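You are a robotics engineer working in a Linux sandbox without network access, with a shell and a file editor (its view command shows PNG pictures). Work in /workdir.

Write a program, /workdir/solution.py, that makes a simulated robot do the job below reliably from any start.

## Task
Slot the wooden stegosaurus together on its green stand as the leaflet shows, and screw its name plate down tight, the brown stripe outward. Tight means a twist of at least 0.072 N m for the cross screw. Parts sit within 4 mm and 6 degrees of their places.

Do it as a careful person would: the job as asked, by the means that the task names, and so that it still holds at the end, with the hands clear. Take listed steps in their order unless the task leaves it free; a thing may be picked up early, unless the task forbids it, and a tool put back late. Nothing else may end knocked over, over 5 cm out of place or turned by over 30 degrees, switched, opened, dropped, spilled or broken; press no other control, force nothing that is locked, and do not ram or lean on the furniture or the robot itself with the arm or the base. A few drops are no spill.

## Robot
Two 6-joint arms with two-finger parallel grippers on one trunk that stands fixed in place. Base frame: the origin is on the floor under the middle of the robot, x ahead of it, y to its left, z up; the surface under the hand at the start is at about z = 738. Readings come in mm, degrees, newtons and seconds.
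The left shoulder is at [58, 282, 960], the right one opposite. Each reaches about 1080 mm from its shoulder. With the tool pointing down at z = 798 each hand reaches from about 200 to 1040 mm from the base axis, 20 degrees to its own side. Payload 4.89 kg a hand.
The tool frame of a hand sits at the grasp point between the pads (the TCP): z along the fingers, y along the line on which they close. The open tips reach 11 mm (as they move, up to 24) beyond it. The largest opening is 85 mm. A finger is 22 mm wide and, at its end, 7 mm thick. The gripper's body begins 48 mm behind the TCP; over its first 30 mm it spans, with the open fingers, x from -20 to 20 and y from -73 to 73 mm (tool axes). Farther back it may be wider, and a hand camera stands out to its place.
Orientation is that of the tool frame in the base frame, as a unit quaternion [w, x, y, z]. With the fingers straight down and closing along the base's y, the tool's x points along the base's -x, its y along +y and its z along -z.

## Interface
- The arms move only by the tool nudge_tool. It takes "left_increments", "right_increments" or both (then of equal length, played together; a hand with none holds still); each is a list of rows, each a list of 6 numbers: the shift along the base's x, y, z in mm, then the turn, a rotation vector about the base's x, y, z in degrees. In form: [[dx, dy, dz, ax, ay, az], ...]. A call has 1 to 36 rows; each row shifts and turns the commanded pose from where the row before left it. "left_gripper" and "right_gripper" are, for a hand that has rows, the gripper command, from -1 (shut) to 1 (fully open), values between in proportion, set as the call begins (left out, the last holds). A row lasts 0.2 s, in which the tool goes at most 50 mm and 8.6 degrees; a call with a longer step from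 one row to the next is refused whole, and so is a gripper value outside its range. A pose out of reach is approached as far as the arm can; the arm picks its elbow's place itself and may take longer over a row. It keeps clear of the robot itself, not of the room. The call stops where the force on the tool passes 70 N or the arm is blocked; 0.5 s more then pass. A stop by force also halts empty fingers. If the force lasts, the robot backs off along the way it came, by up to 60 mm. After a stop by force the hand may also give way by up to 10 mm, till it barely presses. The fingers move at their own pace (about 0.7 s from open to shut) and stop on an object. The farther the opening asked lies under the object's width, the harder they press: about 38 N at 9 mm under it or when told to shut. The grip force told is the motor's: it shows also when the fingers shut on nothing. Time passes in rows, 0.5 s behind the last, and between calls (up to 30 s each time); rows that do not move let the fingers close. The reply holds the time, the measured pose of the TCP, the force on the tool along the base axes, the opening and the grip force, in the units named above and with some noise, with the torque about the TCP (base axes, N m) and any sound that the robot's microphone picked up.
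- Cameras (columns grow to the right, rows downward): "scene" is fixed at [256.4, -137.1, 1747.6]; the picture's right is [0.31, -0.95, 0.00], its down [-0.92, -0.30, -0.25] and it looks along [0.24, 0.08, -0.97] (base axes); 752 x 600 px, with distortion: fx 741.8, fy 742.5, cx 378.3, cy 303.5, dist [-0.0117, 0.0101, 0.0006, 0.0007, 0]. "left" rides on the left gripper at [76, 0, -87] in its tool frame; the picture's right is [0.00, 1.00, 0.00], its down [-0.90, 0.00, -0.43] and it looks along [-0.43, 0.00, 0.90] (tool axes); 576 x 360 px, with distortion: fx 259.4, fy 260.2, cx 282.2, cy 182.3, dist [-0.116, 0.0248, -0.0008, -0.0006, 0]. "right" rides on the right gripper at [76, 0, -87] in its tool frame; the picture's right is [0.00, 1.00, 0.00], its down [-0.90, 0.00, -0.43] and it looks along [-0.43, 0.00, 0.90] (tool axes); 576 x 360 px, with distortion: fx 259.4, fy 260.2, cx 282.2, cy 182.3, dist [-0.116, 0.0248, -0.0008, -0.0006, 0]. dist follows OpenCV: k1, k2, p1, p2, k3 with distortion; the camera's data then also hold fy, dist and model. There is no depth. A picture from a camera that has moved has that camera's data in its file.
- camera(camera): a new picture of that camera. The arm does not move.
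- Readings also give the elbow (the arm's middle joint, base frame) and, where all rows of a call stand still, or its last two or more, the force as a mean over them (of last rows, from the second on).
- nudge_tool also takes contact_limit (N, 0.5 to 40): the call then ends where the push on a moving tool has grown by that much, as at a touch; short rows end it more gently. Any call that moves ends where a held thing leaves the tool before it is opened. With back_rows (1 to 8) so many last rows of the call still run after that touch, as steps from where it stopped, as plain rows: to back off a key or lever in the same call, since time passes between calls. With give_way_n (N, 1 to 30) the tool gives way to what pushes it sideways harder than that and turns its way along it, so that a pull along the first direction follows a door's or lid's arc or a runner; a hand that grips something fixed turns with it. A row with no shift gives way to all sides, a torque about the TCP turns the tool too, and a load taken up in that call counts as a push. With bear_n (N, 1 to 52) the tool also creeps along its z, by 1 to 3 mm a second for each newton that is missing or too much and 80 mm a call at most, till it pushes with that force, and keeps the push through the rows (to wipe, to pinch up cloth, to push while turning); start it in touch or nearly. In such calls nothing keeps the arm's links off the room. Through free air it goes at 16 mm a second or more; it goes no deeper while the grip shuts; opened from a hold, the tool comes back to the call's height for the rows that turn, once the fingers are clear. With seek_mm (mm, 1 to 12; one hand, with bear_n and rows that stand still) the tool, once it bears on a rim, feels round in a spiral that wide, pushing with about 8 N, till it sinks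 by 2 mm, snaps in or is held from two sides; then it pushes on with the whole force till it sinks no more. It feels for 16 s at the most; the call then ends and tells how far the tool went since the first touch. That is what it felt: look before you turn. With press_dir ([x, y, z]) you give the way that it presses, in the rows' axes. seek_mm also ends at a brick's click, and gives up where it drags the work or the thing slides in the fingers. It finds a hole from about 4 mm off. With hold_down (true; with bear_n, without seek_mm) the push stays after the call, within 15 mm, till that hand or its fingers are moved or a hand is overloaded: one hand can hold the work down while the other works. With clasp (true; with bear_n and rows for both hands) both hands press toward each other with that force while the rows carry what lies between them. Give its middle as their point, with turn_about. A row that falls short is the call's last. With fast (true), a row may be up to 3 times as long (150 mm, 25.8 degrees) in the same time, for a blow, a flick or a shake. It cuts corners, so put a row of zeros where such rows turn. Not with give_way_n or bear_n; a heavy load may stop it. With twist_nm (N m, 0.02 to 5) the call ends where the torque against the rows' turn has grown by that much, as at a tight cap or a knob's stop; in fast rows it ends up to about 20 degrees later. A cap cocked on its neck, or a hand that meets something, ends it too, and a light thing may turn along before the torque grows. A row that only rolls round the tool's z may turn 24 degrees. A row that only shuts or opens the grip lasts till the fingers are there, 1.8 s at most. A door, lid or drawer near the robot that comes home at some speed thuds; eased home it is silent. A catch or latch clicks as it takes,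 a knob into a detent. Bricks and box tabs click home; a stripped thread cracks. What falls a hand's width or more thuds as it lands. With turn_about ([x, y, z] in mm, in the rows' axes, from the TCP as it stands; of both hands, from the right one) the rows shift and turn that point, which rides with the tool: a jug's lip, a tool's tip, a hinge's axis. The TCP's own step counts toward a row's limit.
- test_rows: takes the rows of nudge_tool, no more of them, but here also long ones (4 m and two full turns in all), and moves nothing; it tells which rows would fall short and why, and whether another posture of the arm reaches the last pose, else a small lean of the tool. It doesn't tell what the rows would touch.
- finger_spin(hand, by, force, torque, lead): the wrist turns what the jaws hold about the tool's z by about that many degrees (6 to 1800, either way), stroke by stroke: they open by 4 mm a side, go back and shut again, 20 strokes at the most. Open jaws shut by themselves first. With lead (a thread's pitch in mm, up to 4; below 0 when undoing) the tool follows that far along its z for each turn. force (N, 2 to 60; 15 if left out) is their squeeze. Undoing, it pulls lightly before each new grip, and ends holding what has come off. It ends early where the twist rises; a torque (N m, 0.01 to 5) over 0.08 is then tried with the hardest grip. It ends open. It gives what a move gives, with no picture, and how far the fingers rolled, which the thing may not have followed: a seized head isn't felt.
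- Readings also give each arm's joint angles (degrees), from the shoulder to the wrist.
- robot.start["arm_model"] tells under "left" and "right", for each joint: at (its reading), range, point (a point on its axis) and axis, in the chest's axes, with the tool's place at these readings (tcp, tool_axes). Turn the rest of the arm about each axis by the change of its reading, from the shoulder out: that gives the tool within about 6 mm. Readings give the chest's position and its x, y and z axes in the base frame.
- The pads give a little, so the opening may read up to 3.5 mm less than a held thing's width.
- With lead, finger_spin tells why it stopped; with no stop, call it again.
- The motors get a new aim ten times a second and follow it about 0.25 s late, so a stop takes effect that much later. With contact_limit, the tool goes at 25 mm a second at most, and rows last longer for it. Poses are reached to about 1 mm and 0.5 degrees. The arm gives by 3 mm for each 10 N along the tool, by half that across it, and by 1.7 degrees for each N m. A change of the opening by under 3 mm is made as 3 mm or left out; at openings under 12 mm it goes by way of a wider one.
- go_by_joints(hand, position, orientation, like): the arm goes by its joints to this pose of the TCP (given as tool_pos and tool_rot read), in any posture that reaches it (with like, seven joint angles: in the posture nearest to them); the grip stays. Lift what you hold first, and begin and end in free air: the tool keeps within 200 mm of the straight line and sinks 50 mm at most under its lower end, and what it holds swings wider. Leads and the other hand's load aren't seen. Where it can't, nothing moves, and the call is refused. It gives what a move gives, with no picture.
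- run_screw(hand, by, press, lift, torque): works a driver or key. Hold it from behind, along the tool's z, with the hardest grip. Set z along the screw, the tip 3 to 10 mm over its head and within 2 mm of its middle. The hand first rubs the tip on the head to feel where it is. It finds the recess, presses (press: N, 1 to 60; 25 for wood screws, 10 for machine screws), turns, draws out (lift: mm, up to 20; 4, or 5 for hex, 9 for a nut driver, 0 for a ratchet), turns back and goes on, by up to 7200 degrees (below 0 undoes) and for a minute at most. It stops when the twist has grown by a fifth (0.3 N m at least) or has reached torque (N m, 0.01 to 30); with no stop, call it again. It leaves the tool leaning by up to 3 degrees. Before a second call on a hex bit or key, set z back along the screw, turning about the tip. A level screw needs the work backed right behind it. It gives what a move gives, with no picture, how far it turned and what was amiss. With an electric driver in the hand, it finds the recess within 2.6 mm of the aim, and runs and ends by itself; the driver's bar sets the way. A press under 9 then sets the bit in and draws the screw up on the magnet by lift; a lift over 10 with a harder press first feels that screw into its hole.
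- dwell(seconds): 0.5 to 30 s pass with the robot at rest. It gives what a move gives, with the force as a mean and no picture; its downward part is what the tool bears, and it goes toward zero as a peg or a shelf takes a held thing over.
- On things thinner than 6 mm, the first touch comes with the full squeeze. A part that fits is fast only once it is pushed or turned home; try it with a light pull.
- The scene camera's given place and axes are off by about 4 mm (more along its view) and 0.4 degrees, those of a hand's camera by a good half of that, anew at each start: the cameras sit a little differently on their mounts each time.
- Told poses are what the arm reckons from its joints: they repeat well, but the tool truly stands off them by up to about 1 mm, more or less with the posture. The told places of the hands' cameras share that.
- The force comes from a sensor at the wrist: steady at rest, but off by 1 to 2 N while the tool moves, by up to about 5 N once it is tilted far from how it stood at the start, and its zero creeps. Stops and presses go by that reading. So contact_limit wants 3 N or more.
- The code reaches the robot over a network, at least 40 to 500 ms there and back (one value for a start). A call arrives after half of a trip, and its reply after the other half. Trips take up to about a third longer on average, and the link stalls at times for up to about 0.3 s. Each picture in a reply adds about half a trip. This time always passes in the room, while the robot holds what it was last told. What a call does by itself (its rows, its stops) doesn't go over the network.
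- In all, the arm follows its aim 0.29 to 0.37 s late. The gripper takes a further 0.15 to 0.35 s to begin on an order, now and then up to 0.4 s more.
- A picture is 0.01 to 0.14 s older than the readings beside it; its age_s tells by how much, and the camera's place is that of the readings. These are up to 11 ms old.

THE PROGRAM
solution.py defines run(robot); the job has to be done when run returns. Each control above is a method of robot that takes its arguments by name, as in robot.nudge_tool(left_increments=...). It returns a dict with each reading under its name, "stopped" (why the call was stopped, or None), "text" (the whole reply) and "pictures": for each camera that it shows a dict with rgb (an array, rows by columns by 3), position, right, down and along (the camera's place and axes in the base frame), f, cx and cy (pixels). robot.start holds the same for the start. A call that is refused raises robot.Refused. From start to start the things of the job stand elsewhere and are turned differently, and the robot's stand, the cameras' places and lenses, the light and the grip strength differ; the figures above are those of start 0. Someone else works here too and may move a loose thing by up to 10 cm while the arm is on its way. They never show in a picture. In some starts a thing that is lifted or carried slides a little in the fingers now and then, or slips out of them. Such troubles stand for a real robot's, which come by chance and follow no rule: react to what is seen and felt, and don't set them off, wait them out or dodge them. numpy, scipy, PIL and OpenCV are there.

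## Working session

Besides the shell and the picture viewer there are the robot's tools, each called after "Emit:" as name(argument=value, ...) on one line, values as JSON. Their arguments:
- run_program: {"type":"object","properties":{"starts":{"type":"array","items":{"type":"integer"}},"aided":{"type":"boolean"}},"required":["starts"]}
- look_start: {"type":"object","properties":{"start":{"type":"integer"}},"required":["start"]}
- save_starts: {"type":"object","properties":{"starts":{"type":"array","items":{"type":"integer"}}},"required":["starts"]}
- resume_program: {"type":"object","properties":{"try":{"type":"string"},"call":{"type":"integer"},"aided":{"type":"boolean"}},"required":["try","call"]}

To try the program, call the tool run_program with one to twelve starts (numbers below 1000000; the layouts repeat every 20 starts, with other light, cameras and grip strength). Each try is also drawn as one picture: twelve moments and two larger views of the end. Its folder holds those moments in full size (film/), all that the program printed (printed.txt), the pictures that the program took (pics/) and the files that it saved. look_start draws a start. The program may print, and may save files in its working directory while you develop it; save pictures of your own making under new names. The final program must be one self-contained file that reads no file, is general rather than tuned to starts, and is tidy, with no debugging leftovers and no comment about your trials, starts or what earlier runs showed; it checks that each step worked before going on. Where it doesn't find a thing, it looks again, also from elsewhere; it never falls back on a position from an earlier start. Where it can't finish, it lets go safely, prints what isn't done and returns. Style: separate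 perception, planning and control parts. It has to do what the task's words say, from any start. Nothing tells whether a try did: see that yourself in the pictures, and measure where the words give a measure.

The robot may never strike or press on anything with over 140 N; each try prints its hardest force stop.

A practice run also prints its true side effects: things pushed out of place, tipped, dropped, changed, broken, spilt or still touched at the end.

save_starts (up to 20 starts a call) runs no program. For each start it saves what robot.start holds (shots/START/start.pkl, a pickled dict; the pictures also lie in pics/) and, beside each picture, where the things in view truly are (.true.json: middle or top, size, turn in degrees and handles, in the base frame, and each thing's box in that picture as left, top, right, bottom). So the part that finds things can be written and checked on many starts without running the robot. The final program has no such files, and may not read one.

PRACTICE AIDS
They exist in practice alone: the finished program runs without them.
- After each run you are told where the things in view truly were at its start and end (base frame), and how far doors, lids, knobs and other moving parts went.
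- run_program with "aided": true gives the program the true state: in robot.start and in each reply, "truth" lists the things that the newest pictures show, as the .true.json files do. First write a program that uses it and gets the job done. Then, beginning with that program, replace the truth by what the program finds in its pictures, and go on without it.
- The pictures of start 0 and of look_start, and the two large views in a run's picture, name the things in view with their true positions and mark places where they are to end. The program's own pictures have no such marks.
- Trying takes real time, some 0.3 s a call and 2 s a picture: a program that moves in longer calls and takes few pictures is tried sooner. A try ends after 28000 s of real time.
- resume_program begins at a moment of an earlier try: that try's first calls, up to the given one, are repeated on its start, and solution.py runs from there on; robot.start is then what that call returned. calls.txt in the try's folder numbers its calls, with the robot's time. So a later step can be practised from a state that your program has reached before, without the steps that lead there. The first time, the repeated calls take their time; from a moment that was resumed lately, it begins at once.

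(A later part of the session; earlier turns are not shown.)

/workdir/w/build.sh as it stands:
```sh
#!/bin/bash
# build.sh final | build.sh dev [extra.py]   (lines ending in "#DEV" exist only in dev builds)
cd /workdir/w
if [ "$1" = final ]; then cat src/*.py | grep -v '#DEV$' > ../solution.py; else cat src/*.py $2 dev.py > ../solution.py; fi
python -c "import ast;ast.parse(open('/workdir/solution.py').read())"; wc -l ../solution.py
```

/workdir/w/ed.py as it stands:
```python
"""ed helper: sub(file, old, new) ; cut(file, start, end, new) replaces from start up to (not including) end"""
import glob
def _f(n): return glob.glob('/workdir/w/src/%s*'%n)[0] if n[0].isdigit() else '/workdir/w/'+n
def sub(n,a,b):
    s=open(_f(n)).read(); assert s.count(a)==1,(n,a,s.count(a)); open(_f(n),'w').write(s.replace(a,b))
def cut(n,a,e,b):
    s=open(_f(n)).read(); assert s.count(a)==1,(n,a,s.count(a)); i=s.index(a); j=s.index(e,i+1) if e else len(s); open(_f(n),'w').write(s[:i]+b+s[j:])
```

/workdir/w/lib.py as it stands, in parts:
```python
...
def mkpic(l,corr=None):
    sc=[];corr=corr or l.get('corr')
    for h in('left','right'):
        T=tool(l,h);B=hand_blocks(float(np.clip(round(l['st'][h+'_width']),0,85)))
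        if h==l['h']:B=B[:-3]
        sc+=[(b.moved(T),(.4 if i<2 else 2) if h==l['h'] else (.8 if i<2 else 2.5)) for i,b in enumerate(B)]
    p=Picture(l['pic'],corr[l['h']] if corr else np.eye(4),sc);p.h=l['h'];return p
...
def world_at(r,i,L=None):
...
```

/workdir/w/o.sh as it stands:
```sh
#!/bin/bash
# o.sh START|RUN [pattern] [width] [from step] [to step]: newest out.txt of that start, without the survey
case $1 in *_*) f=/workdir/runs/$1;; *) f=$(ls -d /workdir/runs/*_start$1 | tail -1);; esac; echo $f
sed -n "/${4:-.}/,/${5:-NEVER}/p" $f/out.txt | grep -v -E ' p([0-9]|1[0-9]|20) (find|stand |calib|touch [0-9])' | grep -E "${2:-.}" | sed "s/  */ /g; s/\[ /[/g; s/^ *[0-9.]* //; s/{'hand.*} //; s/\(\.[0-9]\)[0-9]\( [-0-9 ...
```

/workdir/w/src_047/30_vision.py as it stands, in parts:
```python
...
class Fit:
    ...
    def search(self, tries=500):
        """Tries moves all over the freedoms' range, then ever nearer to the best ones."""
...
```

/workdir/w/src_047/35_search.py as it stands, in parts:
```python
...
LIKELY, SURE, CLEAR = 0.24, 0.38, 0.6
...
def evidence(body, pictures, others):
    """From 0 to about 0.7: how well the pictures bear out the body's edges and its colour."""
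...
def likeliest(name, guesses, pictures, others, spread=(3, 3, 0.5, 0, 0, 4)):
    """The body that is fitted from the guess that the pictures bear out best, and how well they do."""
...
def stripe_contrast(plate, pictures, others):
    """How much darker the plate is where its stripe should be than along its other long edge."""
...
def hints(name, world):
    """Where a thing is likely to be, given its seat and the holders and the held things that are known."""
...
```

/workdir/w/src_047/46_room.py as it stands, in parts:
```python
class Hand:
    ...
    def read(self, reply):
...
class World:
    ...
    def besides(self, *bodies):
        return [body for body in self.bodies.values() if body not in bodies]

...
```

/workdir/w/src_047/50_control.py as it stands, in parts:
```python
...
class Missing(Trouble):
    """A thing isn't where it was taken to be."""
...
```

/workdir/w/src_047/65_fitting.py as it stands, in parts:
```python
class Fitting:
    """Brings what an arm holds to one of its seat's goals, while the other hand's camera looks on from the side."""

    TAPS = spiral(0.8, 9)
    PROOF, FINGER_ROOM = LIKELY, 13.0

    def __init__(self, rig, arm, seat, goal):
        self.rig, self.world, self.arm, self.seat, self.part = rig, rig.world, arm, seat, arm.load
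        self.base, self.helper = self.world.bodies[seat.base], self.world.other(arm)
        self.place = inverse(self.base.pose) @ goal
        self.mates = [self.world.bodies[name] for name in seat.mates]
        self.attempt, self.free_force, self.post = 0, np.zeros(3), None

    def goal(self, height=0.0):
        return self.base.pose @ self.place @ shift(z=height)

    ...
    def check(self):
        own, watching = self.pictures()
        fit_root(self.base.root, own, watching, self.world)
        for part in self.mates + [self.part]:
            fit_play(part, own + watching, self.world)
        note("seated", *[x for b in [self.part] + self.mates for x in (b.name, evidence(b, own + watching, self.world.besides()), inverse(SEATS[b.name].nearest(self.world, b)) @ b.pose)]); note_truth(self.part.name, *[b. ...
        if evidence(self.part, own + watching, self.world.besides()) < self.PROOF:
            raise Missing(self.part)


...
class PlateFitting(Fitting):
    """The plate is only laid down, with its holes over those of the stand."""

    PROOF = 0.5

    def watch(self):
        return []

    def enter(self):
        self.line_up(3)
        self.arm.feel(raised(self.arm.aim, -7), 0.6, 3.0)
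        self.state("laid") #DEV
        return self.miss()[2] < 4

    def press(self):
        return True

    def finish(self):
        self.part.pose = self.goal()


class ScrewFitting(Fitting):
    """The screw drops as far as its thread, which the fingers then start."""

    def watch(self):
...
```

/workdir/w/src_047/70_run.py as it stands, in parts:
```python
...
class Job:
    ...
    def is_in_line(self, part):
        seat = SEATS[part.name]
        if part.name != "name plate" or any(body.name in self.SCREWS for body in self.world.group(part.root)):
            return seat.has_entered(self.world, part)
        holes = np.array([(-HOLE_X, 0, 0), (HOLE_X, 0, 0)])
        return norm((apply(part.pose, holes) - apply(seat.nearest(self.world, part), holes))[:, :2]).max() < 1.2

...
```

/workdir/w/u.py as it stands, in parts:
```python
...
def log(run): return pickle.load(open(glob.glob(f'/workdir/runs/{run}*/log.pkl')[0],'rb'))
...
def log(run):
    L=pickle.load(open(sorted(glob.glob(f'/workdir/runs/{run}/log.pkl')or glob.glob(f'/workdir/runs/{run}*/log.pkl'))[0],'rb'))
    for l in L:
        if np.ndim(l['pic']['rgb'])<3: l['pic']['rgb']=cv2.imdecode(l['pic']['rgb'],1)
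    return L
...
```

View /workdir/w/a.png

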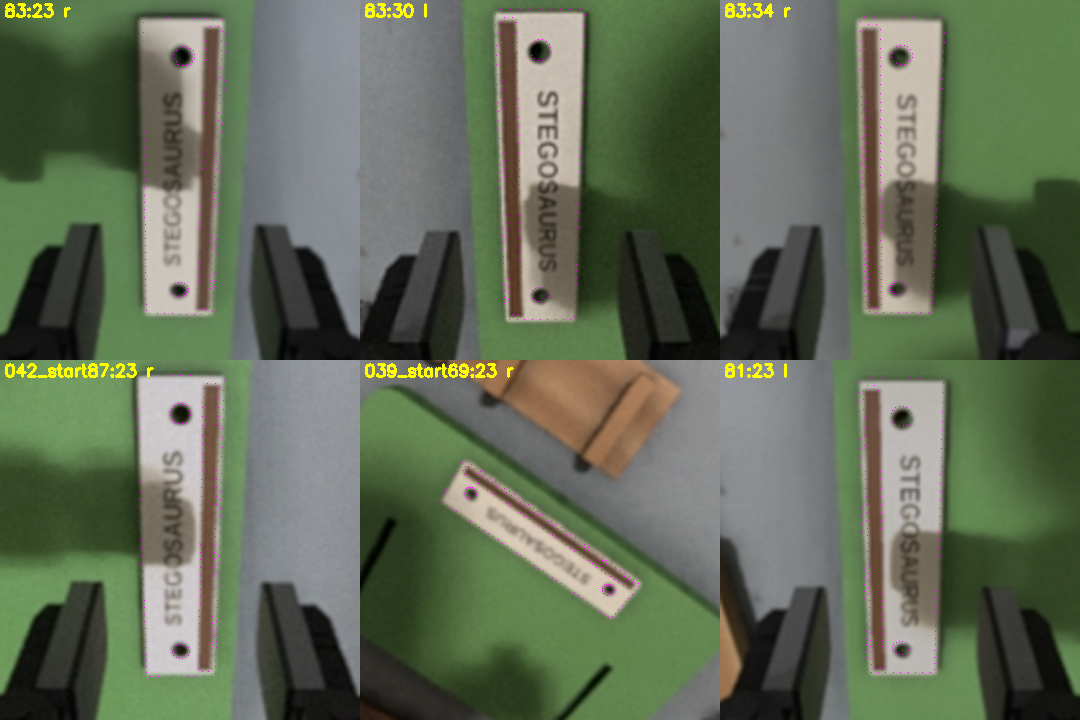

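```bash
cd /workdir/w; sed -n 1,125p src/30_vision.py; sed -n '/^def agreement/,/^def evidence/p' src/30_vision.py;  grep -n "faces" src/20_shapes.py
```

```text
# ======================================================================================
# Perception: pictures, and fitting shapes to them
# ======================================================================================

def camera_pose(data):
    return frame(data["position"], data["along"], data["down"])


def ramp(values, zero, one):
    return np.clip((values - zero) / (one - zero), 0, 1)


def sample(image, pixels):
    """The image's values at an array (rows, columns, 2) of pixel positions."""
    pixels = np.ascontiguousarray(pixels, np.float32)
    parts = [cv2.remap(image, pixels[i:i + 30000], None, cv2.INTER_LINEAR, borderMode=cv2.BORDER_REPLICATE)
             for i in range(0, len(pixels), 30000)]
    return np.concatenate(parts)


class Camera:
    """A lens at a pose, and the robot's own blocks that stand in its view, each with a margin."""

    def __init__(self, data, pose, screens=()):
        self.pose, self.screens = pose, list(screens)
        self.focal = np.array([data["f"], data.get("fy", data["f"])], float)
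        self.centre = np.array([data["cx"], data["cy"]], float)
        self.lens = np.array(data.get("dist", np.zeros(5)), float)
        self.size = np.array(np.shape(data["rgb"])[1::-1])

    @property
    def eye(self):
        return self.pose[:3, 3]

    def project(self, points):
        local = (points - self.eye) @ self.pose[:3, :3]
        depth = np.maximum(local[..., 2], 1.0)
        x, y = np.clip(local[..., 0] / depth, -4, 4), np.clip(local[..., 1] / depth, -4, 4)
        k1, k2, p1, p2, k3 = self.lens
        r = x * x + y * y
        gain = 1 + r * (k1 + r * (k2 + r * k3))
        bent = [x * gain + 2 * p1 * x * y + p2 * (r + 2 * x * x), y * gain + p1 * (r + 2 * y * y) + 2 * p2 * x * y]
        return np.stack(bent, -1) * self.focal + self.centre

    def on_level(self, pixels, z):
        """Where the rays through these pixels meet the level z."""
        matrix = np.array([[self.focal[0], 0, self.centre[0]], [0, self.focal[1], self.centre[1]], [0, 0, 1]])
        flat = cv2.undistortPoints(np.asarray(pixels, float).reshape(-1, 1, 2), matrix, self.lens)[:, 0]
        rays = np.c_[flat, np.ones(len(flat))] @ self.pose[:3, :3].T
        return self.eye + rays * ((z - self.eye[2]) / np.minimum(rays[:, 2:], -1e-3))

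    def shows(self, points, bodies=()):
        """Which points are in the frame and hidden neither by the robot nor by these bodies."""
        pixels = self.project(points)
        seen = np.all((pixels > 3) & (pixels < self.size - 4), axis=1)
        for block, margin in self.screens:
            seen[seen] = ~block.hides(points[seen], self.eye, margin)
        rays = unit(points - self.eye)
        for body in bodies:
            near = seen & (norm(np.cross(rays, body.middle - self.eye)) < body.shape.radius)
            if near.any():
                back = inverse(body.pose)
                local, eye = apply(back, points[near]), apply(back, self.eye)
                seen[near] = ~np.any([block.hides(local, eye) for block in body.shape.blocks], axis=0)
        return seen


class Picture(Camera):
    """What a camera saw, white-balanced."""

    def __init__(self, data, correction=np.eye(4), screens=()):
        self.told = camera_pose(data)
        super().__init__(data, self.told @ correction, screens)
        self.rgb = self._balanced(np.asarray(data["rgb"], np.float32))
        self._tints = {}

    @staticmethod
    def _balanced(rgb):
        pixels = rgb[::4, ::4].reshape(-1, 3)
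        top = pixels.max(1)
        grey = pixels[(top > 50) & (top < 240) & (top - pixels.min(1) < 0.25 * top)]
        if len(grey) < 100:
            return rgb
        cast = np.median(grey / grey.mean(1, keepdims=True), axis=0)
        return rgb * np.float32(130 / np.median(grey) / cast)

    def blank(self, mask, points):
        """Clears the part of a mask that a convex thing with these points covers."""
        rays = points - self.eye
        pixels = self.project(points[rays @ self.pose[:3, 2] > 0.4 * norm(rays)])
        if len(pixels):
            cv2.fillConvexPoly(mask, cv2.convexHull(np.int32(np.round(pixels))), 0)

    def open_view(self):
        """1 for each pixel that the robot doesn't cover."""
        mask = np.ones(self.size[::-1], np.float32)
        for block, _ in self.screens:
            self.blank(mask, block.skin(15))
        return cv2.erode(mask, np.ones((9, 9), np.uint8), borderValue=0)

    def tint(self, colour):
        """For each pixel, from 0 to 1, how well it has this colour."""
        if colour not in self._tints:
            hue, saturation, value = cv2.split(cv2.cvtColor(cv2.GaussianBlur(self.rgb, (0, 0), 0.7), cv2.COLOR_RGB2HSV))
            first, last, low, high, dim = COLOURS[colour]
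            hue = (hue + 30) % 360 - 30
            match = ramp(hue, first - 1.5, first + 1.5) * ramp(hue, last + 1.5, last - 1.5) * ramp(value, 0.8 * dim, 1.2 * dim)
            match *= ramp(saturation, low - 0.05, low + 0.05) * ramp(saturation, high + 0.1, high)
            self._tints = dict(list(self._tints.items())[-2:] + [(colour, match)])
        return self._tints[colour]


class Trace:
    """A body's edges as a picture should show them, and what that picture has across each of them."""

    STEP = 0.5

    def __init__(self, body, picture, others, reach):
        shape, rotation = body.shape, body.pose[:3, :3]
        self.body, self.picture = body, picture
        sight = unit(apply(inverse(body.pose), picture.eye) - shape.points)
        left, right = (sight * shape.left).sum(1), (sight * shape.right).sum(1)
        outline = (left > 0) != (right > 0)
def agreement(body, pictures, others=()):
    """From 0 to about 0.8: how well the pictures bear out the edges that they should show of the body."""
    found = [trace.nearest(1.0) for trace in traces_of([body], pictures, others, 3)]
    if not found:
        return 0.0
    offsets, merit = map(np.concatenate, zip(*found))
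    return float((merit * np.exp(-0.5 * (offsets / 0.7) ** 2)).sum() / (len(merit) + 8))

108:        """An edge between two faces with these normals; one that isn't sharp shows only in outline."""
134:        faces = np.concatenate([np.broadcast_to(-UP, sides[:1].shape), sides, np.broadcast_to(UP, sides[:1].shape)])
137:            sharp = faces[i, j] @ faces[i + 1, j] < 0.5 or tinted(z - 0.1) != tinted(z + 0.1)
138:            self.edge(np.eye(4), rings[i, j], ahead[i, j], faces[i, j], faces[i + 1, j], sharp, tinted(z))
160:        self.faces = np.vstack([block.skin(max(2.0, self.radius / 12)) for block in self.blocks])
161:        cloud = np.vstack([self.points, self.faces])
```

```bash
cd /workdir/w; sed -n '/^def likeliest/,$p' src/30_vision.py; sed -n '1,/^def glints/p' src/35_search.py | sed -n '/^class Chart/,$p'; sed -n 1,30p src/35_search.py
```

```text
class Chart:
    """A square of the table's plan, onto whose levels the pictures are laid."""

    CELL, COARSE = 3.0, 6

    def __init__(self, pictures, middle, span):
        self.pictures, self.count = pictures, int(2 * span / self.CELL / self.COARSE) * self.COARSE
        self.corner = np.asarray(middle, float)[:2] - span
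        self._layers, self._levels = {}, {}

    def _layer(self, z):
        """For each picture, the pixel that shows each cell of the level, and that pixel's weight."""
        if z not in self._layers:
            ticks = (np.arange(0, self.count, self.COARSE) + (self.COARSE - 1) / 2) * self.CELL
            x, y = np.meshgrid(ticks + self.corner[0], ticks + self.corner[1])
            self._layers[z] = [np.float32(p.project(np.dstack([x, y, np.full_like(x, z)]))) for p in self.pictures]
        maps = [cv2.resize(coarse, (self.count, self.count)) for coarse in self._layers[z]]
        return [(pixels, sample(picture.open_view, pixels)) for picture, pixels in zip(self.pictures, maps)]

    def level(self, colour, z):
        """For each cell of the level, the share of the pictures that have the colour there."""
        z = 4 * round(z / 4)
        if (colour, z) not in self._levels:
            self._levels = {key: level for key, level in self._levels.items() if key[0] == colour}
            layer = self._layer(z)
            votes = sum(sample(p.tint(colour), pixels) * weight for p, (pixels, weight) in zip(self.pictures, layer))
            self._levels[colour, z] = votes / (sum(weight for _, weight in layer) + 0.7)
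        return self._levels[colour, z]

    def fill(self, shape, pose):
        """The share of the shape at this pose that has its colour."""
        points = apply(pose, shape.faces[::max(1, len(shape.faces) // 40)])
        cells = np.clip(np.int32(np.round((points[:, :2] - self.corner) / self.CELL)), 0, self.count - 1)
        return np.mean([self.level(shape.colour, z)[row, column] for (column, row), z in zip(cells, points[:, 2])])

    def _match(self, colour, points, weights):
        total = np.zeros((self.count, self.count), np.float32)
        for (x, y, z), weight in zip(points, weights):
            dx, dy = (int(np.clip(round(v / self.CELL), 1 - self.count, self.count - 1)) for v in (x, y))
            here = np.s_[max(-dy, 0):self.count - max(dy, 0), max(-dx, 0):self.count - max(dx, 0)]
            there = np.s_[max(dy, 0):self.count + min(dy, 0), max(dx, 0):self.count + min(dx, 0)]
            total[here] += np.float32(weight) * self.level(colour, z)[there]
        return total

    def guesses(self, shape, rest, count):
        """The poses, turned and shifted from the resting one, at which the shape best fills a patch of its colour."""
        random = np.random.default_rng(0)
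        halo = shape.points + 7 * unit(shape.left + shape.right)
        halo = halo[cdist(halo, shape.cloud).min(1) > 6]
        inside = np.vstack([shape.faces, shape.points - unit(shape.left + shape.right)])
        if not shape.tinted.all():
            inside = shape.points[shape.tinted]
        lowest = apply(rest, shape.points)[:, 2].min()
        inside, halo = (random.permutation(p[p[:, 2] < lowest + 105])[:70] for p in (apply(rest, inside), apply(rest, halo)))
        weights = np.r_[np.full(len(inside), 1 / len(inside)), np.full(len(halo), -0.8 / len(halo))]
        peaks = []
        for yaw in np.arange(0, 360, 6 if shape.radius > 60 else 15):
            score = self._match(shape.colour, apply(turn(z=yaw), np.vstack([inside, halo])), weights)
            for _ in range(count):
                _, best, _, cell = cv2.minMaxLoc(score)
                peaks.append((best, shift(*(self.corner + self.CELL * np.array(cell))) @ turn(z=yaw) @ rest))
                cv2.circle(score, cell, 6, -1, -1)
        chosen = []
        for score, pose in sorted(peaks, key=lambda peak: -peak[0])[:40 * count]:
            if len(chosen) < count and score > 0.05 and not any(is_near(pose, other, 16, 28) for other in chosen):
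                chosen.append(pose)
        return chosen


def best_pictures(body, pictures, others, count):
    """The pictures that show the most of the body, and largest."""
    cloud = body.cloud[::max(1, len(body.shape.cloud) // 60)]
    others = [other for other in others if other is not body]
    worth = np.array([picture.shows(cloud, others).mean() / norm(picture.eye - body.middle) for picture in pictures])
    return [pictures[i] for i in np.argsort(-worth)[:count] if worth[i] > 0]


def prominence(screw, pictures, others):
    """About 2 where a lying screw stands out from its surround as rough and grey; well below 1 at other things."""
    def blurred(plan, width):
        return cv2.GaussianBlur(plan, (0, 0), 2 * width)

    x, y = np.meshgrid(*[np.arange(-24, 24, 0.5)] * 2)
    points = apply(shift(*screw.middle) @ turn(z=bearing(screw.pose[:3, 2])), np.dstack([x, y, 0 * x]))
    inside, ring = (np.abs(x) < 8) & (np.abs(y) < np.where(x > 3, 4.5, 2.5)), np.abs(np.hypot(x / 16, y / 13) - 1.15) < 0.15
    ratios = []
    for picture in pictures:
        open_ring = picture.shows(points[ring], others)
        if open_ring.mean() > 0.3 and picture.shows(points[inside], others).mean() > 0.7:
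            rgb = sample(picture.rgb, picture.project(points))
            grey, coloured = np.log(rgb.mean(2) + 20), np.ptp(blurred(rgb, 1), axis=2) / (rgb.max(2) + 15)
            dy, dx = np.gradient(blurred(grey, 0.7))
            xx, yy, xy = blurred(dx * dx, 2), blurred(dy * dy, 2), blurred(dx * dy, 2)
            corners = np.sqrt(np.maximum(2 * (xx + yy) - np.hypot(2 * (xx - yy), 4 * xy), 0))
            detail = blurred(np.abs(blurred(grey, 0.7) - blurred(grey, 2.5)), 1)
            rough = np.prod([plan[inside].mean() / (np.percentile(plan[ring][open_ring], 70) + 0.02) for plan in (corners, detail)])
            ratios.append(np.sqrt(rough) * ramp(coloured[inside].mean() - 0.7 * np.percentile(coloured[ring][open_ring], 30), 0.16, 0.08))
    return float(np.median(ratios)) / 1.5 if ratios else 0.0


def evidence(body, pictures, others):
    """From 0 to about 0.7: how well the pictures bear out the body's edges and its colour."""
    shape, score = body.shape, agreement(body, pictures, others)
    if shape is SHAPES["screw"] and body.pose[2, 2] < 0.3:
        return score * min(2.0, prominence(body, pictures, [other for other in others if other is not body]))
    if not shape.colour or not score:
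        return score
    skin = shape.faces if shape.tinted.all() else shape.points[shape.tinted]
    points, within = (apply(body.pose, p) for p in (skin, np.clip(skin, shape.box.low + 1.5, shape.box.high - 1.5)))
    tints = [sample(p.tint(shape.colour), p.project(within)[None])[0, p.shows(points, {body, *others})] for p in pictures]
    return score * float(ramp(np.concatenate(tints + [[0]]).mean(), 0.08, 0.4))


def likeliest(name, guesses, pictures, others, spread=(3, 3, 0.5, 0, 0, 4)):
    """The body that is fitted from the guess that the pictures bear out best, and how well they do."""
    best, most = None, 0.0
    for pose in guesses:
        body = Body(name, shape_of(name), pose)
        views = best_pictures(body, pictures, others, 5)
        level = inverse(pose) @ shift(*body.middle)
        Fit([body], views, [Freedom([body], spread, level)], others).search().refine()
        score = evidence(body, views, others)
        if score > most and is_possible(body, others):
            best, most = body, score
    return best, most


def is_possible(body, others):
    """Whether the body has room of its own and, if it is the leaflet, faces the robot from beyond the rest."""
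    if body.name == "leaflet":
        return body.pose[0, 1] > 0.5 and all(apply(inverse(body.pose), other.middle)[1] < 0 for other in others)
    return not any(overlap(body, other) for other in others)


def overlap(body, other):
    """Whether most of the body lies inside the other one."""
    if norm(body.middle - other.middle) > other.shape.radius:
        return False
    points = apply(inverse(other.pose), body.cloud)
    return np.mean(np.min([block.distance(points) for block in other.shape.blocks], axis=0) < 1.5) > 0.8


def distinct(shape, poses):
    """The poses without those at which the shape fills much the same space as at an earlier one."""
    kept = []
    for pose in poses:
        cloud = apply(pose, shape.cloud[::7])
        if all(cdist(cloud, apply(other, shape.cloud)).min(1).max() > 7 for other in kept):
            kept.append(pose)
    return kept


def stripe_contrast(plate, pictures, others):
    """How much darker the plate is where its stripe should be than along its other long edge."""
    lines = [apply(plate.pose, [(x, y, PLATE_HEIGHT) for x in range(-44, 45, 4)]) for y in (-STRIPE_Y, STRIPE_Y)]
    ratios = [[0.0]]
    for picture in pictures:
        stripe, plain = (sample(picture.rgb, picture.project(line)[None])[0, :, 1] + 1 for line in lines)
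        ratios.append(np.log(plain / stripe)[picture.shows(lines[0], others) & picture.shows(lines[1], others)])
    return float(np.median(np.concatenate(ratios)))


def right_way_round(plate, pictures, others):
    """The plate's pose with its stripe where the pictures show it; with none in sight it lies face down."""
    contrast = stripe_contrast(plate, best_pictures(plate, pictures, others, 4), others)
    if abs(contrast) < 0.15:
        return plate.pose @ shift(z=PLATE_HEIGHT) @ turn(x=180)
    return plate.pose if contrast > 0 else plate.pose @ turn(z=180)


def green_patches(pictures, level):
    """The middles of the green patches that may be the stand, the likeliest first."""
    patches = []
    for picture in pictures:
        for outline in cv2.findContours(np.uint8(picture.tint("green") > 0.5), cv2.RETR_EXTERNAL, cv2.CHAIN_APPROX_NONE)[0]:
            plan = picture.on_level(outline[:, 0], level)
            share = cv2.contourArea(np.float32(plan[:, :2])) / (STAND_LENGTH * STAND_WIDTH)
            if len(outline) > 40 and 0.15 < share < 1.5 and 200 < plan[:, 0].mean() < 1100:
                patches.append((abs(share - 1), plan.mean(0)))
    return [middle for _, middle in sorted(patches, key=lambda patch: patch[0])]


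def weighted_median(values, weights):
    order = np.argsort(values, axis=0)
    running = np.cumsum(np.take_along_axis(weights, order, 0), axis=0)
    middle = np.take_along_axis(order, np.argmax(running >= running[-1] / 2, axis=0)[None], 0)
    return np.take_along_axis(values, middle, 0)[0]


def table_marks(pictures, points, bodies):
    """For a grid of points on the table: how rough, how unlike its surround, how coloured and how often seen each is."""
    layers, views = [], []
    for picture in pictures:
        rgb = cv2.GaussianBlur(picture.rgb, (0, 0), 0.6)
        grey = rgb.mean(2)
        window = 2 * int(np.clip(16 * picture.focal[0] / (picture.eye[2] - points[0, 0, 2]), 8, 40)) + 1
        ground = np.float32(cv2.medianBlur(np.uint8(np.clip(grey, 0, 255)), window))
        rough = np.sqrt(np.maximum(cv2.cornerMinEigenVal(np.log(grey + 20), window // 8 * 2 + 1), 0)) * window
        unlike = np.abs(grey - ground) / (ground + 1) * (ground > 35)
        coloured = np.ptp(cv2.GaussianBlur(rgb, (0, 0), 1), axis=2) / (rgb.max(2) + 15)
        view = picture.open_view.copy()
        for body in bodies:
            for block in body.shape.blocks:
                picture.blank(view, apply(body.pose, block.skin(8)))
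        pixels = picture.project(points)
        layers.append(sample(np.dstack([rough, unlike, coloured]), pixels))
        views.append(sample(cv2.erode(view, np.ones((7, 7), np.uint8)), pixels) > 0.99)
    weights = [np.float32(view / norm(points - picture.eye) ** 3) for view, picture in zip(views, pictures)]
    rows = [weighted_median(np.array(values), np.dstack([shares] * 3)) for values, shares in zip(zip(*layers), zip(*weights))]
    return [*cv2.split(np.array(rows)), np.float32(sum(views))]


def glints(pictures, middle, span, bodies, thorough):


# ======================================================================================
# Perception: finding things
# ======================================================================================

# Evidence from which a thing is taken to be where it was fitted, no other place is tried, and no wider fit.
LIKELY, SURE, CLEAR = 0.24, 0.38, 0.6


class Chart:
    """A square of the table's plan, onto whose levels the pictures are laid."""

    CELL, COARSE = 3.0, 6

    def __init__(self, pictures, middle, span):
        self.pictures, self.count = pictures, int(2 * span / self.CELL / self.COARSE) * self.COARSE
        self.corner = np.asarray(middle, float)[:2] - span
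        self._layers, self._levels = {}, {}

    def _layer(self, z):
        """For each picture, the pixel that shows each cell of the level, and that pixel's weight."""
        if z not in self._layers:
            ticks = (np.arange(0, self.count, self.COARSE) + (self.COARSE - 1) / 2) * self.CELL
            x, y = np.meshgrid(ticks + self.corner[0], ticks + self.corner[1])
            self._layers[z] = [np.float32(p.project(np.dstack([x, y, np.full_like(x, z)]))) for p in self.pictures]
        maps = [cv2.resize(coarse, (self.count, self.count)) for coarse in self._layers[z]]
        return [(pixels, sample(picture.open_view, pixels)) for picture, pixels in zip(self.pictures, maps)]

    def level(self, colour, z):
```

```bash
cd /workdir/w; python - <<'EOF'
from ed import *
sub('35','''    if not shape.colour or not score:
''','''    if not shape.colour or not score or (body.name == "name plate" and stripe_contrast(body, pictures, others) > 2 * STRIPED):
''')
sub('35','''LIKELY, SURE, CLEAR = 0.24, 0.38, 0.6
''','''LIKELY, SURE, CLEAR = 0.24, 0.38, 0.6
STRIPED = 0.15
''')
sub('35','if abs(contrast) < 0.15:','if abs(contrast) < STRIPED:')
sub('65','PROOF, FINGER_ROOM = LIKELY, 13.0','FINGER_ROOM = 13.0')
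sub('65','''        if evidence(self.part, own + watching, self.world.besides()) < self.PROOF:
            raise Missing(self.part)
''','''        if not self.shows_in(own + watching):
            raise Missing(self.part)

    def shows_in(self, pictures):
        return evidence(self.part, pictures, self.world.besides()) > LIKELY
''')
sub('65','''    PROOF = 0.5

''','')
sub('65','''        self.part.pose = self.goal()

''','''        self.part.pose = self.goal()

    def shows_in(self, pictures):
        return super().shows_in(pictures) and stripe_contrast(self.part, pictures, self.world.besides()) > STRIPED

''')
sub('70','holes))[:, :2]).max() < 1.2','holes))[:, :2]).max() < 2.2')
EOF
./o.sh 81 . 170 "STEP fit screw 1" "STEP fit screw 2" | grep -v "tap\|  >" | head -50; ./o.sh 84 "head|inspected|STEP st|TROUBLE|hover" 170 "STEP fit head"
```

```text
/workdir/runs/047_start81
c107 p36 STEP fit screw 1
c107 p36 stopover right [20.8 0.0 15.5 | -103.7 -29.2 96.8] [523.9 -72.4 736.9 | -0.0 -78.0 84.7]
c111 p37 hover screw 1 0.55 [631.7 96.4 736.7 | 0.0 -77.9 88.9] [-0.0 -0.3 0.1 | 4.0 -0.0 0.8]
c111 p37 TRUTH oss screw [631 89 739] y32 t78 rel[-15. 89. -12.]; oss screw [750 36 739] y136 t78 rel[52. 200. -12.]
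c114 p37 low -0.12
c116 p37 grasp screw 1 0.0 12.00 [0.6 -0.5 1. ]
c116 p37 TROUBLE the screw 1 isn't where it was
c118 p37 STEP fit screw 1
c132 p43 screw [633.5 140.2 738.2] 0.65 [634.1 149.8 736.5 | 0.0 -78.0 82.1]
c132 p43 TRUTH oss screw [633 142 739] y30 t78 rel[-68. 97. -12.]; oss screw [750 36 739] y136 t78 rel[52. 200. -12.]
c132 p43 stopover left [20.8 0.0 15.5 | -103.7 -29.2 96.8] [608.6 -65.2 736.9 | 0.0 -78.0 37.1]
c135 p44 hover screw 1 0.66 [634.6 149.9 736.5 | 0.0 -78.0 82.7] [0.0 -0.4 -0.1 | 0.6 0.0 0.1]
c135 p44 TRUTH oss screw [633 142 739] y30 t78 rel[-68. 97. -12.]; oss screw [750 36 739] y136 t78 rel[52. 200. -12.]
c138 p44 low -0.06
c140 p44 grasp screw 1 9.6 12.00 [-1.8 0.8 6.1]
c160 p50 screw [599.9 -71.5 738.2] 0.68 [608.6 -70.7 736.6 | -0.0 -78.0 -2.7]
c160 p50 TRUTH oss screw [601 -71 739] y-56 t78 rel[140. 39. -12.]; oss screw [750 36 739] y136 t78 rel[52. 200. -12.]
c160 p50 TROUBLE no hand can take the screw 1 there
c161 p50 STEP fit screw 1
c161 p50 stopover right [20.8 0.0 15.5 | 180.0 -78.0 180.0] [528.9 -74.9 736.9 | -0.0 -78.0 42.2]
c164 p51 hover screw 1 0.42 [607.4 -69.4 736.6 | 0.0 -78.0 2.0] [-0.3 1.2 1.2 | 4.6 -0.0 0.9]
c164 p51 TRUTH oss screw [601 -71 739] y-56 t78 rel[140. 39. -12.]; oss screw [750 36 739] y136 t78 rel[52. 200. -12.]
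c167 p51 low -0.33
c169 p51 grasp screw 1 9.2 12.00 [-0.2 0. 0. ]
c188 p57 screw [522.4 -82.7 738.2] 0.71 [528.1 -73.9 736.7 | -0.0 -78.0 48.3]
c188 p57 TRUTH oss screw [523 -80 739] y-3 t78 rel[139. -39. -12.]; oss screw [750 36 739] y136 t78 rel[52. 200. -12.]
c188 p57 plan screw 1 left [23.8 0.0 1.3 | 180.0 -78.0 180.0] 0.00 right [0.0 0.0 35.5 | 180.0 0.0 180.0] 0.00
c192 p58 hover screw 1 0.85 [528.5 -75.1 736.7 | -0.0 -78.0 53.2] [-0.1 -1.1 0.6 | 4.7 -0.0 1.0]
c192 p58 TRUTH oss screw [523 -80 739] y-3 t78 rel[139. -39. -12.]; oss screw [750 36 739] y136 t78 rel[52. 200. -12.]
c195 p58 low 0.50
c197 p58 grasp screw 1 4.0 4.00 [0.4 -0.2 0.3]
c204 p60 offered [0.3 -0.5 -0.9 | 0.1 0.0 -0.1] [0.3 -0.0 0.1 | 0.0 -0.1 0.1] [0.2 0.2 0.5]
c207 p60 grasp screw 1 8.8 9.00 [-3.1 1.6 2.1]
c212 p61 sighted [-0.1 -0.4 -0.1 | -0.9 -0.2 -0.0] [0.3 0.5 0.4] [0.9 0.5 0.0 | 0.0 0.0 0.3]
c214 p62 sighted [-0.3 -0.3 -0.0 | -0.6 0.3 0.0] [0.3 0.5 0.4] [0.8 0.5 0.0 | 0.0 0.0 0.3]
c217 p62 gauge [-5.5 -5.9 8.9 | -0.1 0.2 -0.2] [0.3 0.7 0.8]
c226 p62 > finger_spin ['fingers rolled: 900.0', 'strokes: 7']
c229 p63 seated screw 1 0.30 [-0.1 -0.1 -1.6 | 0.3 -0.7 -0.0] name plate 0.49 [-0.2 0.5 0.0 | 0.0 0.0 0.0]
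c229 p63 TRUTH ame plate [502 59 753] y-83 t0 rel[-0. -42. 2.]; oss screw [497 96 754] y-148 t0 rel[-37. -43. 3.]; oss screw [750 36 739] y136 t78 rel[53. 201. -12.]
c229 p63 STEP fit screw 2
/workdir/runs/047_start84
c471 p126 STEP fit head
c471 p126 plan head left [4.0 0.0 29.2 | 180.0 0.0 0.0] 0.00
c474 p127 hover head 0.00 [569.6 300.4 730.1 | 0.0 0.0 130.6] [0.0 -0.0 0.0 | 0.0 0.0 -0.0]
c474 p127 TRUTH saur head [590 395 742] y125 t0 rel[-411. -108. -5.]
c474 p127 TROUBLE the head isn't where it was
c475 p127 STEP fit head
c481 p130 find head 0.59 [589.4 395.6 730.1 | 0.0 0.0 125.2]
c481 p130 TRUTH saur head [590 395 742] y125 t0 rel[-411. -108. -5.]
c481 p130 plan head left [4.0 0.0 29.2 | 180.0 0.0 180.0] 0.00
c484 p131 hover head 0.63 [589.4 395.0 730.2 | -0.0 -0.0 125.7] [-0.4 0.3 0.0 | -0.0 -0.0 0.4]
c484 p131 TRUTH saur head [590 395 742] y125 t0 rel[-411. -108. -5.]
c487 p131 grasp head 22.0 22 [-0.1 1.5 -0.4]
c518 p140 seated head 0.70 [0.9 -0.0 -0.0 | 0.9 -1.9 -0.5] backbone 0.62 [-1.6 -1.3 1.6 | -2.1 -1.1 0.0]
c518 p140 TRUTH backbone [619 -45 819] y-103 t1 rel[12. 19. 72.]; saur head [653 104 820] y-103 t4 rel[-141. 19. 73.]
c525 p143 inspected short legs 0.46 [-0.1 -0.0 0.0 | 0.0 1.9 0.1]
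c525 p143 inspected tall legs 0.51 [-0.0 0.0 -0.0 | -0.0 1.2 -0.1]
c525 p143 inspected backbone 0.52 [-1.8 -0.9 0.8 | -1.3 -0.1 -0.1]
c525 p143 inspected red rib 0.44 [0.0 0.2 -0.3 | 0.5 -0.4 1.1]
c525 p143 inspected orange rib 0.44 [-0.2 -1.2 0.0 | -0.9 0.6 0.2]
c525 p143 inspected yellow rib 0.51 [0.4 0.9 -0.5 | 0.7 -0.4 0.9]
c525 p143 inspected blue rib 0.50 [-0.1 -0.0 -0.3 | -0.3 0.3 0.2]
c525 p143 inspected tail spikes 0.48 [0.5 -0.1 0.4 | 0.8 -1.0 -0.6]
c525 p143 inspected head 0.43 [0.0 0.5 -1.9 | 1.0 -1.4 -1.5]
c525 p143 STEP check head
c525 p143 STEP straighten red rib
c528 p144 hover red rib 0.62 [628.2 0.0 797.3 | -0.8 -0.3 -101.8] [-0.4 -0.2 0.0 | 0.0 0.2 -0.1]
c540 p147 inspected short legs 0.46 [-0.1 0.0 0.0 | -0.0 1.0 0.1]
c540 p147 inspected tall legs 0.50 [-0.0 0.1 0.0 | -0.0 0.9 -0.0]
c540 p147 inspected backbone 0.53 [-1.1 -0.6 0.6 | -0.8 -0.0 -0.1]
c540 p147 inspected red rib 0.45 [-0.1 0.4 -0.6 | 0.9 0.3 0.9]
c540 p147 inspected orange rib 0.43 [0.9 0.3 0.3 | 0.4 -0.6 -1.0]
c540 p147 inspected yellow rib 0.52 [0.6 0.9 -0.2 | 0.8 -0.5 1.1]
c540 p147 inspected blue rib 0.55 [-0.0 0.8 -0.2 | 0.6 0.2 0.3]
c540 p147 inspected tail spikes 0.49 [0.6 -0.0 0.6 | 0.9 -1.1 -0.6]
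c540 p147 inspected head 0.47 [0.7 0.2 -1.7 | 0.4 -1.8 -0.6]
c540 p147 STEP straighten orange rib
c542 p148 hover orange rib 0.19 [620.3 -31.9 794.4 | 1.3 -0.5 76.1] [0.1 0.1 -0.0 | -0.0 0.0 0.1]
c542 p148 TROUBLE the orange rib isn't where it was
c543 p148 STEP straighten orange rib
c549 p151 inspected short legs 0.48 [-0.0 -0.0 -0.0 | 0.0 0.9 0.1]
c549 p151 inspected tall legs 0.49 [-0.0 0.1 -0.1 | -0.0 0.8 -0.0]
c549 p151 inspected backbone 0.53 [-0.8 -0.7 0.6 | -0.9 -0.0 -0.1]
c549 p151 inspected red rib 0.44 [-0.4 0.8 -0.5 | 1.3 0.3 1.4]
c549 p151 inspected orange rib 0.44 [0.1 -1.2 0.0 | -0.9 0.2 0.2]
c549 p151 inspected yellow rib 0.54 [0.1 1.2 -0.0 | 1.0 -0.3 1.1]
c549 p151 inspected blue rib 0.53 [0.0 0.3 -0.4 | 0.1 0.1 0.1]
c549 p151 inspected tail spikes 0.49 [0.5 0.2 0.4 | 0.9 -1.2 -0.7]
c549 p151 inspected head 0.45 [0.7 0.1 -1.8 | 0.6 -1.4 -0.3]
c549 p151 STEP straighten yellow rib
c549 p151 STEP straighten blue rib
```

```bash
cd /workdir/w; sed -n '/^def glints/,/^def fit_root/p' src/35_search.py | sed '/^def calibrate/,/^def refit/{/^def refit/!d}'; grep -ho "seated screw . [0-9.]*" ../runs/04*/out.txt | awk '{print $4}' | sort -n | tr '\n' ' '; for n in "short legs" "tall legs" backbone "red rib" "orange rib" "yellow rib" "blue rib" "tail spikes" head screwdriver; do echo; echo -n "$n seated: "; grep -ho "seated $n [0-9.]*" ../runs/04*/out.txt | awk '{print $NF}' | sort -n | head -5| tr '\n' ' '; echo -n " hover: ";  grep -ho "hover $n [0-9.]*" ../runs/04*/out.txt | awk '{print $NF}' | sort -n | head -6| tr '\n' ' '; echo -n " insp: ";  grep -ho "inspected $n [0-9.]*" ../runs/04*/out.txt | awk '{print $NF}' | sort -n | head -3| tr '\n' ' '; done
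```

```text
def glints(pictures, middle, span, bodies, thorough):
    """The places of small, rough, colourless things on the bare table, the clearest first."""
    cell = 1.5
    ticks = np.arange(-span, span, cell)
    points = np.dstack([*np.meshgrid(ticks, ticks), np.zeros((len(ticks),) * 2)]) + middle
    rough, unlike, coloured, seen = table_marks(pictures, points, bodies)

    def around(plan, blur, radius=0, percentile=50):
        plan = cv2.GaussianBlur(plan, (0, 0), blur / cell)
        steps = {tuple(np.int32(np.round(heading(angle)[:2] * radius / cell))) for angle in range(0, 360, 20)}
        return np.percentile([np.roll(plan, step, (0, 1)) for step in steps], percentile, axis=0)

    score = np.maximum(np.minimum(around(rough, 2.5), 4.5) - around(rough * (seen > 0), 1.5, 17, 80), 0)
    score *= np.minimum(around(unlike, 3), 0.3) / (1 + 3 * around(unlike * (seen > 0), 1, 14, 80))
    score *= ramp(np.maximum(around(coloured, 2), around(coloured * (seen > 0), 1, 14, 80)), 0.2, 0.1)
    views, margin = (2, 5) if thorough else (3, 13)
    return peaks(score * (cv2.erode(seen, cv2.getStructuringElement(cv2.MORPH_ELLIPSE, (margin, margin))) >= views), points, 0.15)


def peaks(score, points, least):
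    """The points of a grid at which a score has its highest peaks."""
    places = []
    while len(places) < 12 and score.max() > least:
        column, row = cv2.minMaxLoc(score)[3]
        places.append(points[row, column])
        cv2.circle(score, (column, row), 9, 0, -1)
    return places


def blots(pictures, body, bodies):
    """The places of small grey things on the broad tops of a coloured body."""
    places = []
    for block in (block for block in body.shape.blocks if (block.high - block.low)[:2].min() > 30):
        x, y = np.meshgrid(*[np.arange(low + 3, high - 3, 1.5) for low, high in zip(block.low[:2], block.high[:2])])
        points = apply(body.pose @ block.pose, np.dstack([x, y, np.full_like(x, block.high[2] + LYING_HEIGHT)]))
        votes, seen = np.zeros(x.shape), np.full(x.shape, 0.5)
        for picture in pictures:
            shown = picture.shows(points.reshape(-1, 3), bodies).reshape(x.shape)
            if shown.sum() > 100:
                rgb = sample(picture.rgb, picture.project(points))
                grey, coloured = rgb.mean(2), np.ptp(rgb, axis=2) / (rgb.max(2) + 15)
                votes += shown * ramp(coloured / (np.median(coloured[shown]) + 0.01), 0.7, 0.4) * ramp(grey / (np.median(grey[shown]) + 1), 0.25, 0.5)
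                seen += shown
        score = np.float32(votes / seen)
        places += peaks(cv2.GaussianBlur(score, (0, 0), 1.5) - cv2.GaussianBlur(score, (0, 0), 6), points, 0.25)
    return places


def lying_screw(place, yaw):
    """The pose of a screw that lies on the table with its middle at this place and its tip that way."""
    return shift(*place) @ turn(z=yaw) @ turn(y=-78) @ shift(z=-SCREW_LENGTH / 2)


def resting_poses(name, level, fallen):
    """The poses, but for place and yaw, in which a thing is set out on the table, or lies on a level after a fall."""
    if not fallen:
        heights = {"stand": STAND_HEIGHT, "backbone": REST_FLOOR, "screwdriver": DRIVER_FLOOR, "name plate": PLATE_SHELF}
        return [shift(z=level + heights.get(name, RACK_FLOOR * (name in RACKED)))]
    turns = {"backbone": [turn(x=90), turn(x=-90)], "head": [turn(x=angle) for angle in (0, 90, -90, 180)] + [turn(y=90)],
             "screwdriver": [turn(y=80)], "name plate": [turn()]}.get(name, [turn(y=90)])
    return [shift(z=level - apply(pose, shape_of(name).points)[:, 2].min()) @ pose for pose in turns]


def hints(name, world):
    """Where a thing is likely to be, given its seat and the holders and the held things that are known."""
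    def slots(rack):
        return RACK_PITCH * (np.arange(len(RACKS[rack])) - (len(RACKS[rack]) - 1) / 2)

    offsets = {}
    if name in RACKS:
        offsets = {part: [shift(x, 0, -RACK_FLOOR) for x in slots(name)] for part in RACKS[name]}
    elif name in RACKED:
        offsets = {rack: [shift(x, 0, RACK_FLOOR) for x in slots(rack)] for rack in RACKS}
    elif name == "backbone rest":
        offsets = {"backbone": [shift(z=-REST_FLOOR)]}
    elif name == "fittings stand":
        offsets = {"screwdriver": [turn(z=yaw) @ shift(-DRIVER_X, 0, -DRIVER_FLOOR) for yaw in range(0, 360, 8)]}
    elif name == "name plate":
        offsets = {"fittings stand": [shift(PLATE_X, 0, PLATE_SHELF) @ turn(z=yaw) for yaw in (0, 180)]}
    if name in SEATS and SEATS[name].is_ready(world):
        offsets[SEATS[name].base] = [raised(SEATS[name].pose, share * SEATS[name].bite) for share in (0, 0.5, 1)]
    return [world.bodies[other].pose @ offset for other in offsets if other in world.bodies for offset in offsets[other]]


def find(name, chart, world, fallen=False):
    """The body of that name, if the chart's pictures show it."""
    shape, others = shape_of(name), world.besides(*world.group(world.bodies[name]) if name in world.bodies else ())
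    guesses = sorted(hints(name, world), key=lambda pose: -chart.fill(shape, pose))
    best, most = likeliest(name, distinct(shape, guesses[:16])[:6], chart.pictures, others)
    flat, aslant = (3, 3, 0.5, 0, 0, 4), (3, 3, 4, 7, 7, 5)
    falls = [(world.table + height, True, spread) for spread in (flat, aslant) for height in (0, STAND_HEIGHT)]
    for level, lying, spread in [(world.table, False, flat)] + falls * fallen:
        for rest in resting_poses(name, level, lying):
            if most < SURE:
                body, score = likeliest(name, distinct(shape, chart.guesses(shape, rest, 8))[:5], chart.pictures, others, spread)
                best, most = (body, score) if score > most else (best, most)
    if name == "screwdriver" and best:
        best, most = likeliest(name, [best.pose @ turn(z=yaw) for yaw in range(0, 180, 15)], chart.pictures, others)
    note("find", name, most, best and best.pose) #DEV
    if most < LIKELY:
        return None
    if name == "name plate":
        best.pose = right_way_round(best, chart.pictures, others)
    return best


def find_stand(picture, near, table):
    """The stand in a picture from a camera that isn't calibrated yet, over a table of uncertain height."""
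    guesses = Chart([picture], near, 300).guesses(SHAPES["stand"], shift(z=table + STAND_HEIGHT), 4)
    stand, _ = likeliest("stand", guesses, [picture], [], (4, 4, 12, 0, 0, 3))
    if stand:
        stand, score = likeliest("stand", [stand.pose, stand.pose @ turn(z=180)], [picture], [], (3, 3, 6, 0, 0, 2))
        note("stand", score, stand.pose) #DEV
        if score > LIKELY:
            return stand
    return None


def refit(body, pictures, world):
    """Fits a body anew near where it was, first along with what it sits in, and gives the evidence for it."""
    others, level = world.besides(), inverse(body.pose) @ shift(*body.middle)
    sway = 90 / body.shape.radius
    together = Freedom(dict.fromkeys([body, *world.group(body.root)]), (1.5, 1.5, 0.3, 0, 0, sway), level)
    Fit(list(dict.fromkeys([body, body.root])), pictures, [together], others).search().refine()
    Fit([body], pictures, [Freedom([body], (0.7, 0.7, 0.3, 0.5, 0.5, sway / 3), level)], others).refine()
    return evidence(body, pictures, others)


def find_screw(name, place, pictures, others):
    """The screw that lies, or stands on its head, at about this place, if close pictures show one."""
    screw, score = None, 0.0
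    for aside in [0, *(5 * heading(angle) for angle in range(0, 360, 60))]:
        if score < CLEAR + 0.1:
            guesses = [lying_screw(place + aside, yaw) for yaw in range(0, 360, 30)]
            guesses.append(raised(shift(*place + aside) @ turn(x=180), SCREW_LENGTH - LYING_HEIGHT))
            screw, score = max((screw, score), likeliest(name, guesses, pictures, others, (2, 2, 0.3, 0, 0, 10)), key=lambda fit: fit[1])
    note("screw", place, score, screw and screw.pose) #DEV
    return screw if score > SURE else None


def fit_hold(hand, pictures, world):
    """Finds how far the load has slid and turned between the pads, and gives the freedom that it has left there."""
    load, others, gripped = hand.load, world.besides(), hand.pose @ hand.gripped
    pads = inverse(hand.gripped) @ shift(z=finger_reach(hand.opening) - 6)
    cant, trials = 3 if load.name.startswith("screw") else 0, []
    for scale in (0.5, 1.5, 4) if load.shape.colour else (0.5,):
        load.pose = gripped
        slide = Freedom([load], (2 * scale, 0.35, 2 * scale, cant * scale, 4 * scale, 0), pads)
        Fit([load], pictures, [slide], others).search().search().refine()
        trials.append((evidence(load, pictures, others) - 0.015 * scale, load.pose))
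        if trials[-1][0] > CLEAR:
            break
    load.pose = max(trials, key=lambda trial: trial[0])[1]
    if not is_near(load.pose, gripped, 2.5, 3):
        hand.gripped = inverse(hand.pose) @ load.pose
    return Freedom([load], (1, 0.3, 1, 0.5 + cant, 2, 0.5), pads)


def fit_root(root, own, watching, world):
0.30 0.32 0.33 0.36 0.37 0.37 0.38 0.38 0.39 0.39 0.40 0.40 0.40 0.40 0.42 0.43 0.43 0.43 0.44 0.45 0.45 0.45 0.45 0.45 0.46 0.46 0.46 0.47 0.47 0.48 0.48 0.48 0.49 0.49 0.50 0.50 0.51 0.51 0.51 0.52 0.52 0.52 0.52 0.52 0.53 0.54 0.55 0.57 0.58 0.59 0.60 0.62 0.64 
short legs seated: 0.53 0.58 0.61 0.61 0.62  hover: 0.46 0.51 0.53 0.57 0.57 0.58  insp: 0.35 0.36 0.40 
tall legs seated: 0.58 0.60 0.61 0.62 0.68  hover: 0.48 0.50 0.51 0.53 0.58 0.61  insp: 0.40 0.41 0.42 
backbone seated: 0.48 0.49 0.50 0.51 0.51  hover: backbone 0.49 0.51 0.54 0.56 0.56  insp: 0.42 0.43 0.44 
red rib seated: 0.53 0.55 0.55 0.61 0.62  hover: 0.46 0.62 0.64 0.65 0.65 0.65  insp: 0.40 0.42 0.42 
orange rib seated: 0.39 0.44 0.51 0.52 0.53  hover: 0.19 0.52 0.53 0.56 0.56 0.57  insp: 0.38 0.39 0.40 
yellow rib seated: 0.24 0.50 0.57 0.58 0.59  hover: 0.39 0.46 0.49 0.51 0.59 0.61  insp: 0.43 0.43 0.44 
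blue rib seated: 0.58 0.61 0.65 0.65 0.65  hover: 0.35 0.49 0.63 0.64 0.65 0.66  insp: 0.45 0.47 0.47 
tail spikes seated: 0.48 0.50 0.52 0.54 0.54  hover: 0.48 0.57 0.57 0.58 0.58 0.61  insp: 0.45 0.45 0.47 
head seated: 0.60 0.61 0.61 0.62 0.62  hover: 0.00 0.00 0.00 0.58 0.63 0.64  insp: 0.43 0.45 0.47 
screwdriver seated: 0.40 0.46 0.48 0.50 0.50  hover: 0.25 0.31 0.31 0.36 0.40 0.43  insp: 
```

```bash
cd /workdir/w; ./build.sh dev; cat > t52.py <<'EOF'
from lib import *
import re
A=[];B=[]
for d in sorted(glob.glob('/workdir/runs/04[0257]*')):
    r=d.split('/')[-1]
    try: O=open(d+'/out.txt').read();L=log(r)
    except Exception: continue
    for pat,names,R in (('name plate',('screw 1','screw 2'),A),('screw 2',('screw 1','screw 2'),B)):
        m=re.search(r' p(\d+) seated %s (\S+)'%pat,O)
        if not m or int(m[1])>=len(L): continue
        i=int(m[1])-1;w=world_at(r,i+1,L);P=[mkpic(L[i])]
        for n in names:
            R.append(likeliest(n,hints(n,w),P,[b for b in w.besides() if b.name!=n],(0.5,0.5,2,0,0,0))[1])
print(np.sort(A).round(2));print(np.sort(B).round(2))
EOF
python t52.py
```

```text
3094 ../solution.py
[0.13 0.14 0.14 0.14 0.15 0.15 0.15 0.15 0.16 0.17 0.17 0.17 0.17 0.18 0.18 0.18 0.19 0.19 0.2  0.21 0.21 0.21 0.22 0.22 0.22 0.22 0.22 0.22 0.23 0.23 0.23 0.23 0.23
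 0.24 0.24 0.24 0.24 0.24 0.24 0.25 0.26 0.26 0.27 0.27 0.28 0.28]
[0.   0.   0.   0.2  0.24 0.27 0.27 0.32 0.35 0.35 0.38 0.38 0.38 0.38 0.39 0.39 0.39 0.39 0.41 0.42 0.42 0.43 0.44 0.44 0.45 0.46 0.48 0.48 0.48 0.49 0.49 0.51 0.51
 0.51 0.52 0.52 0.53 0.53 0.56 0.59]
```

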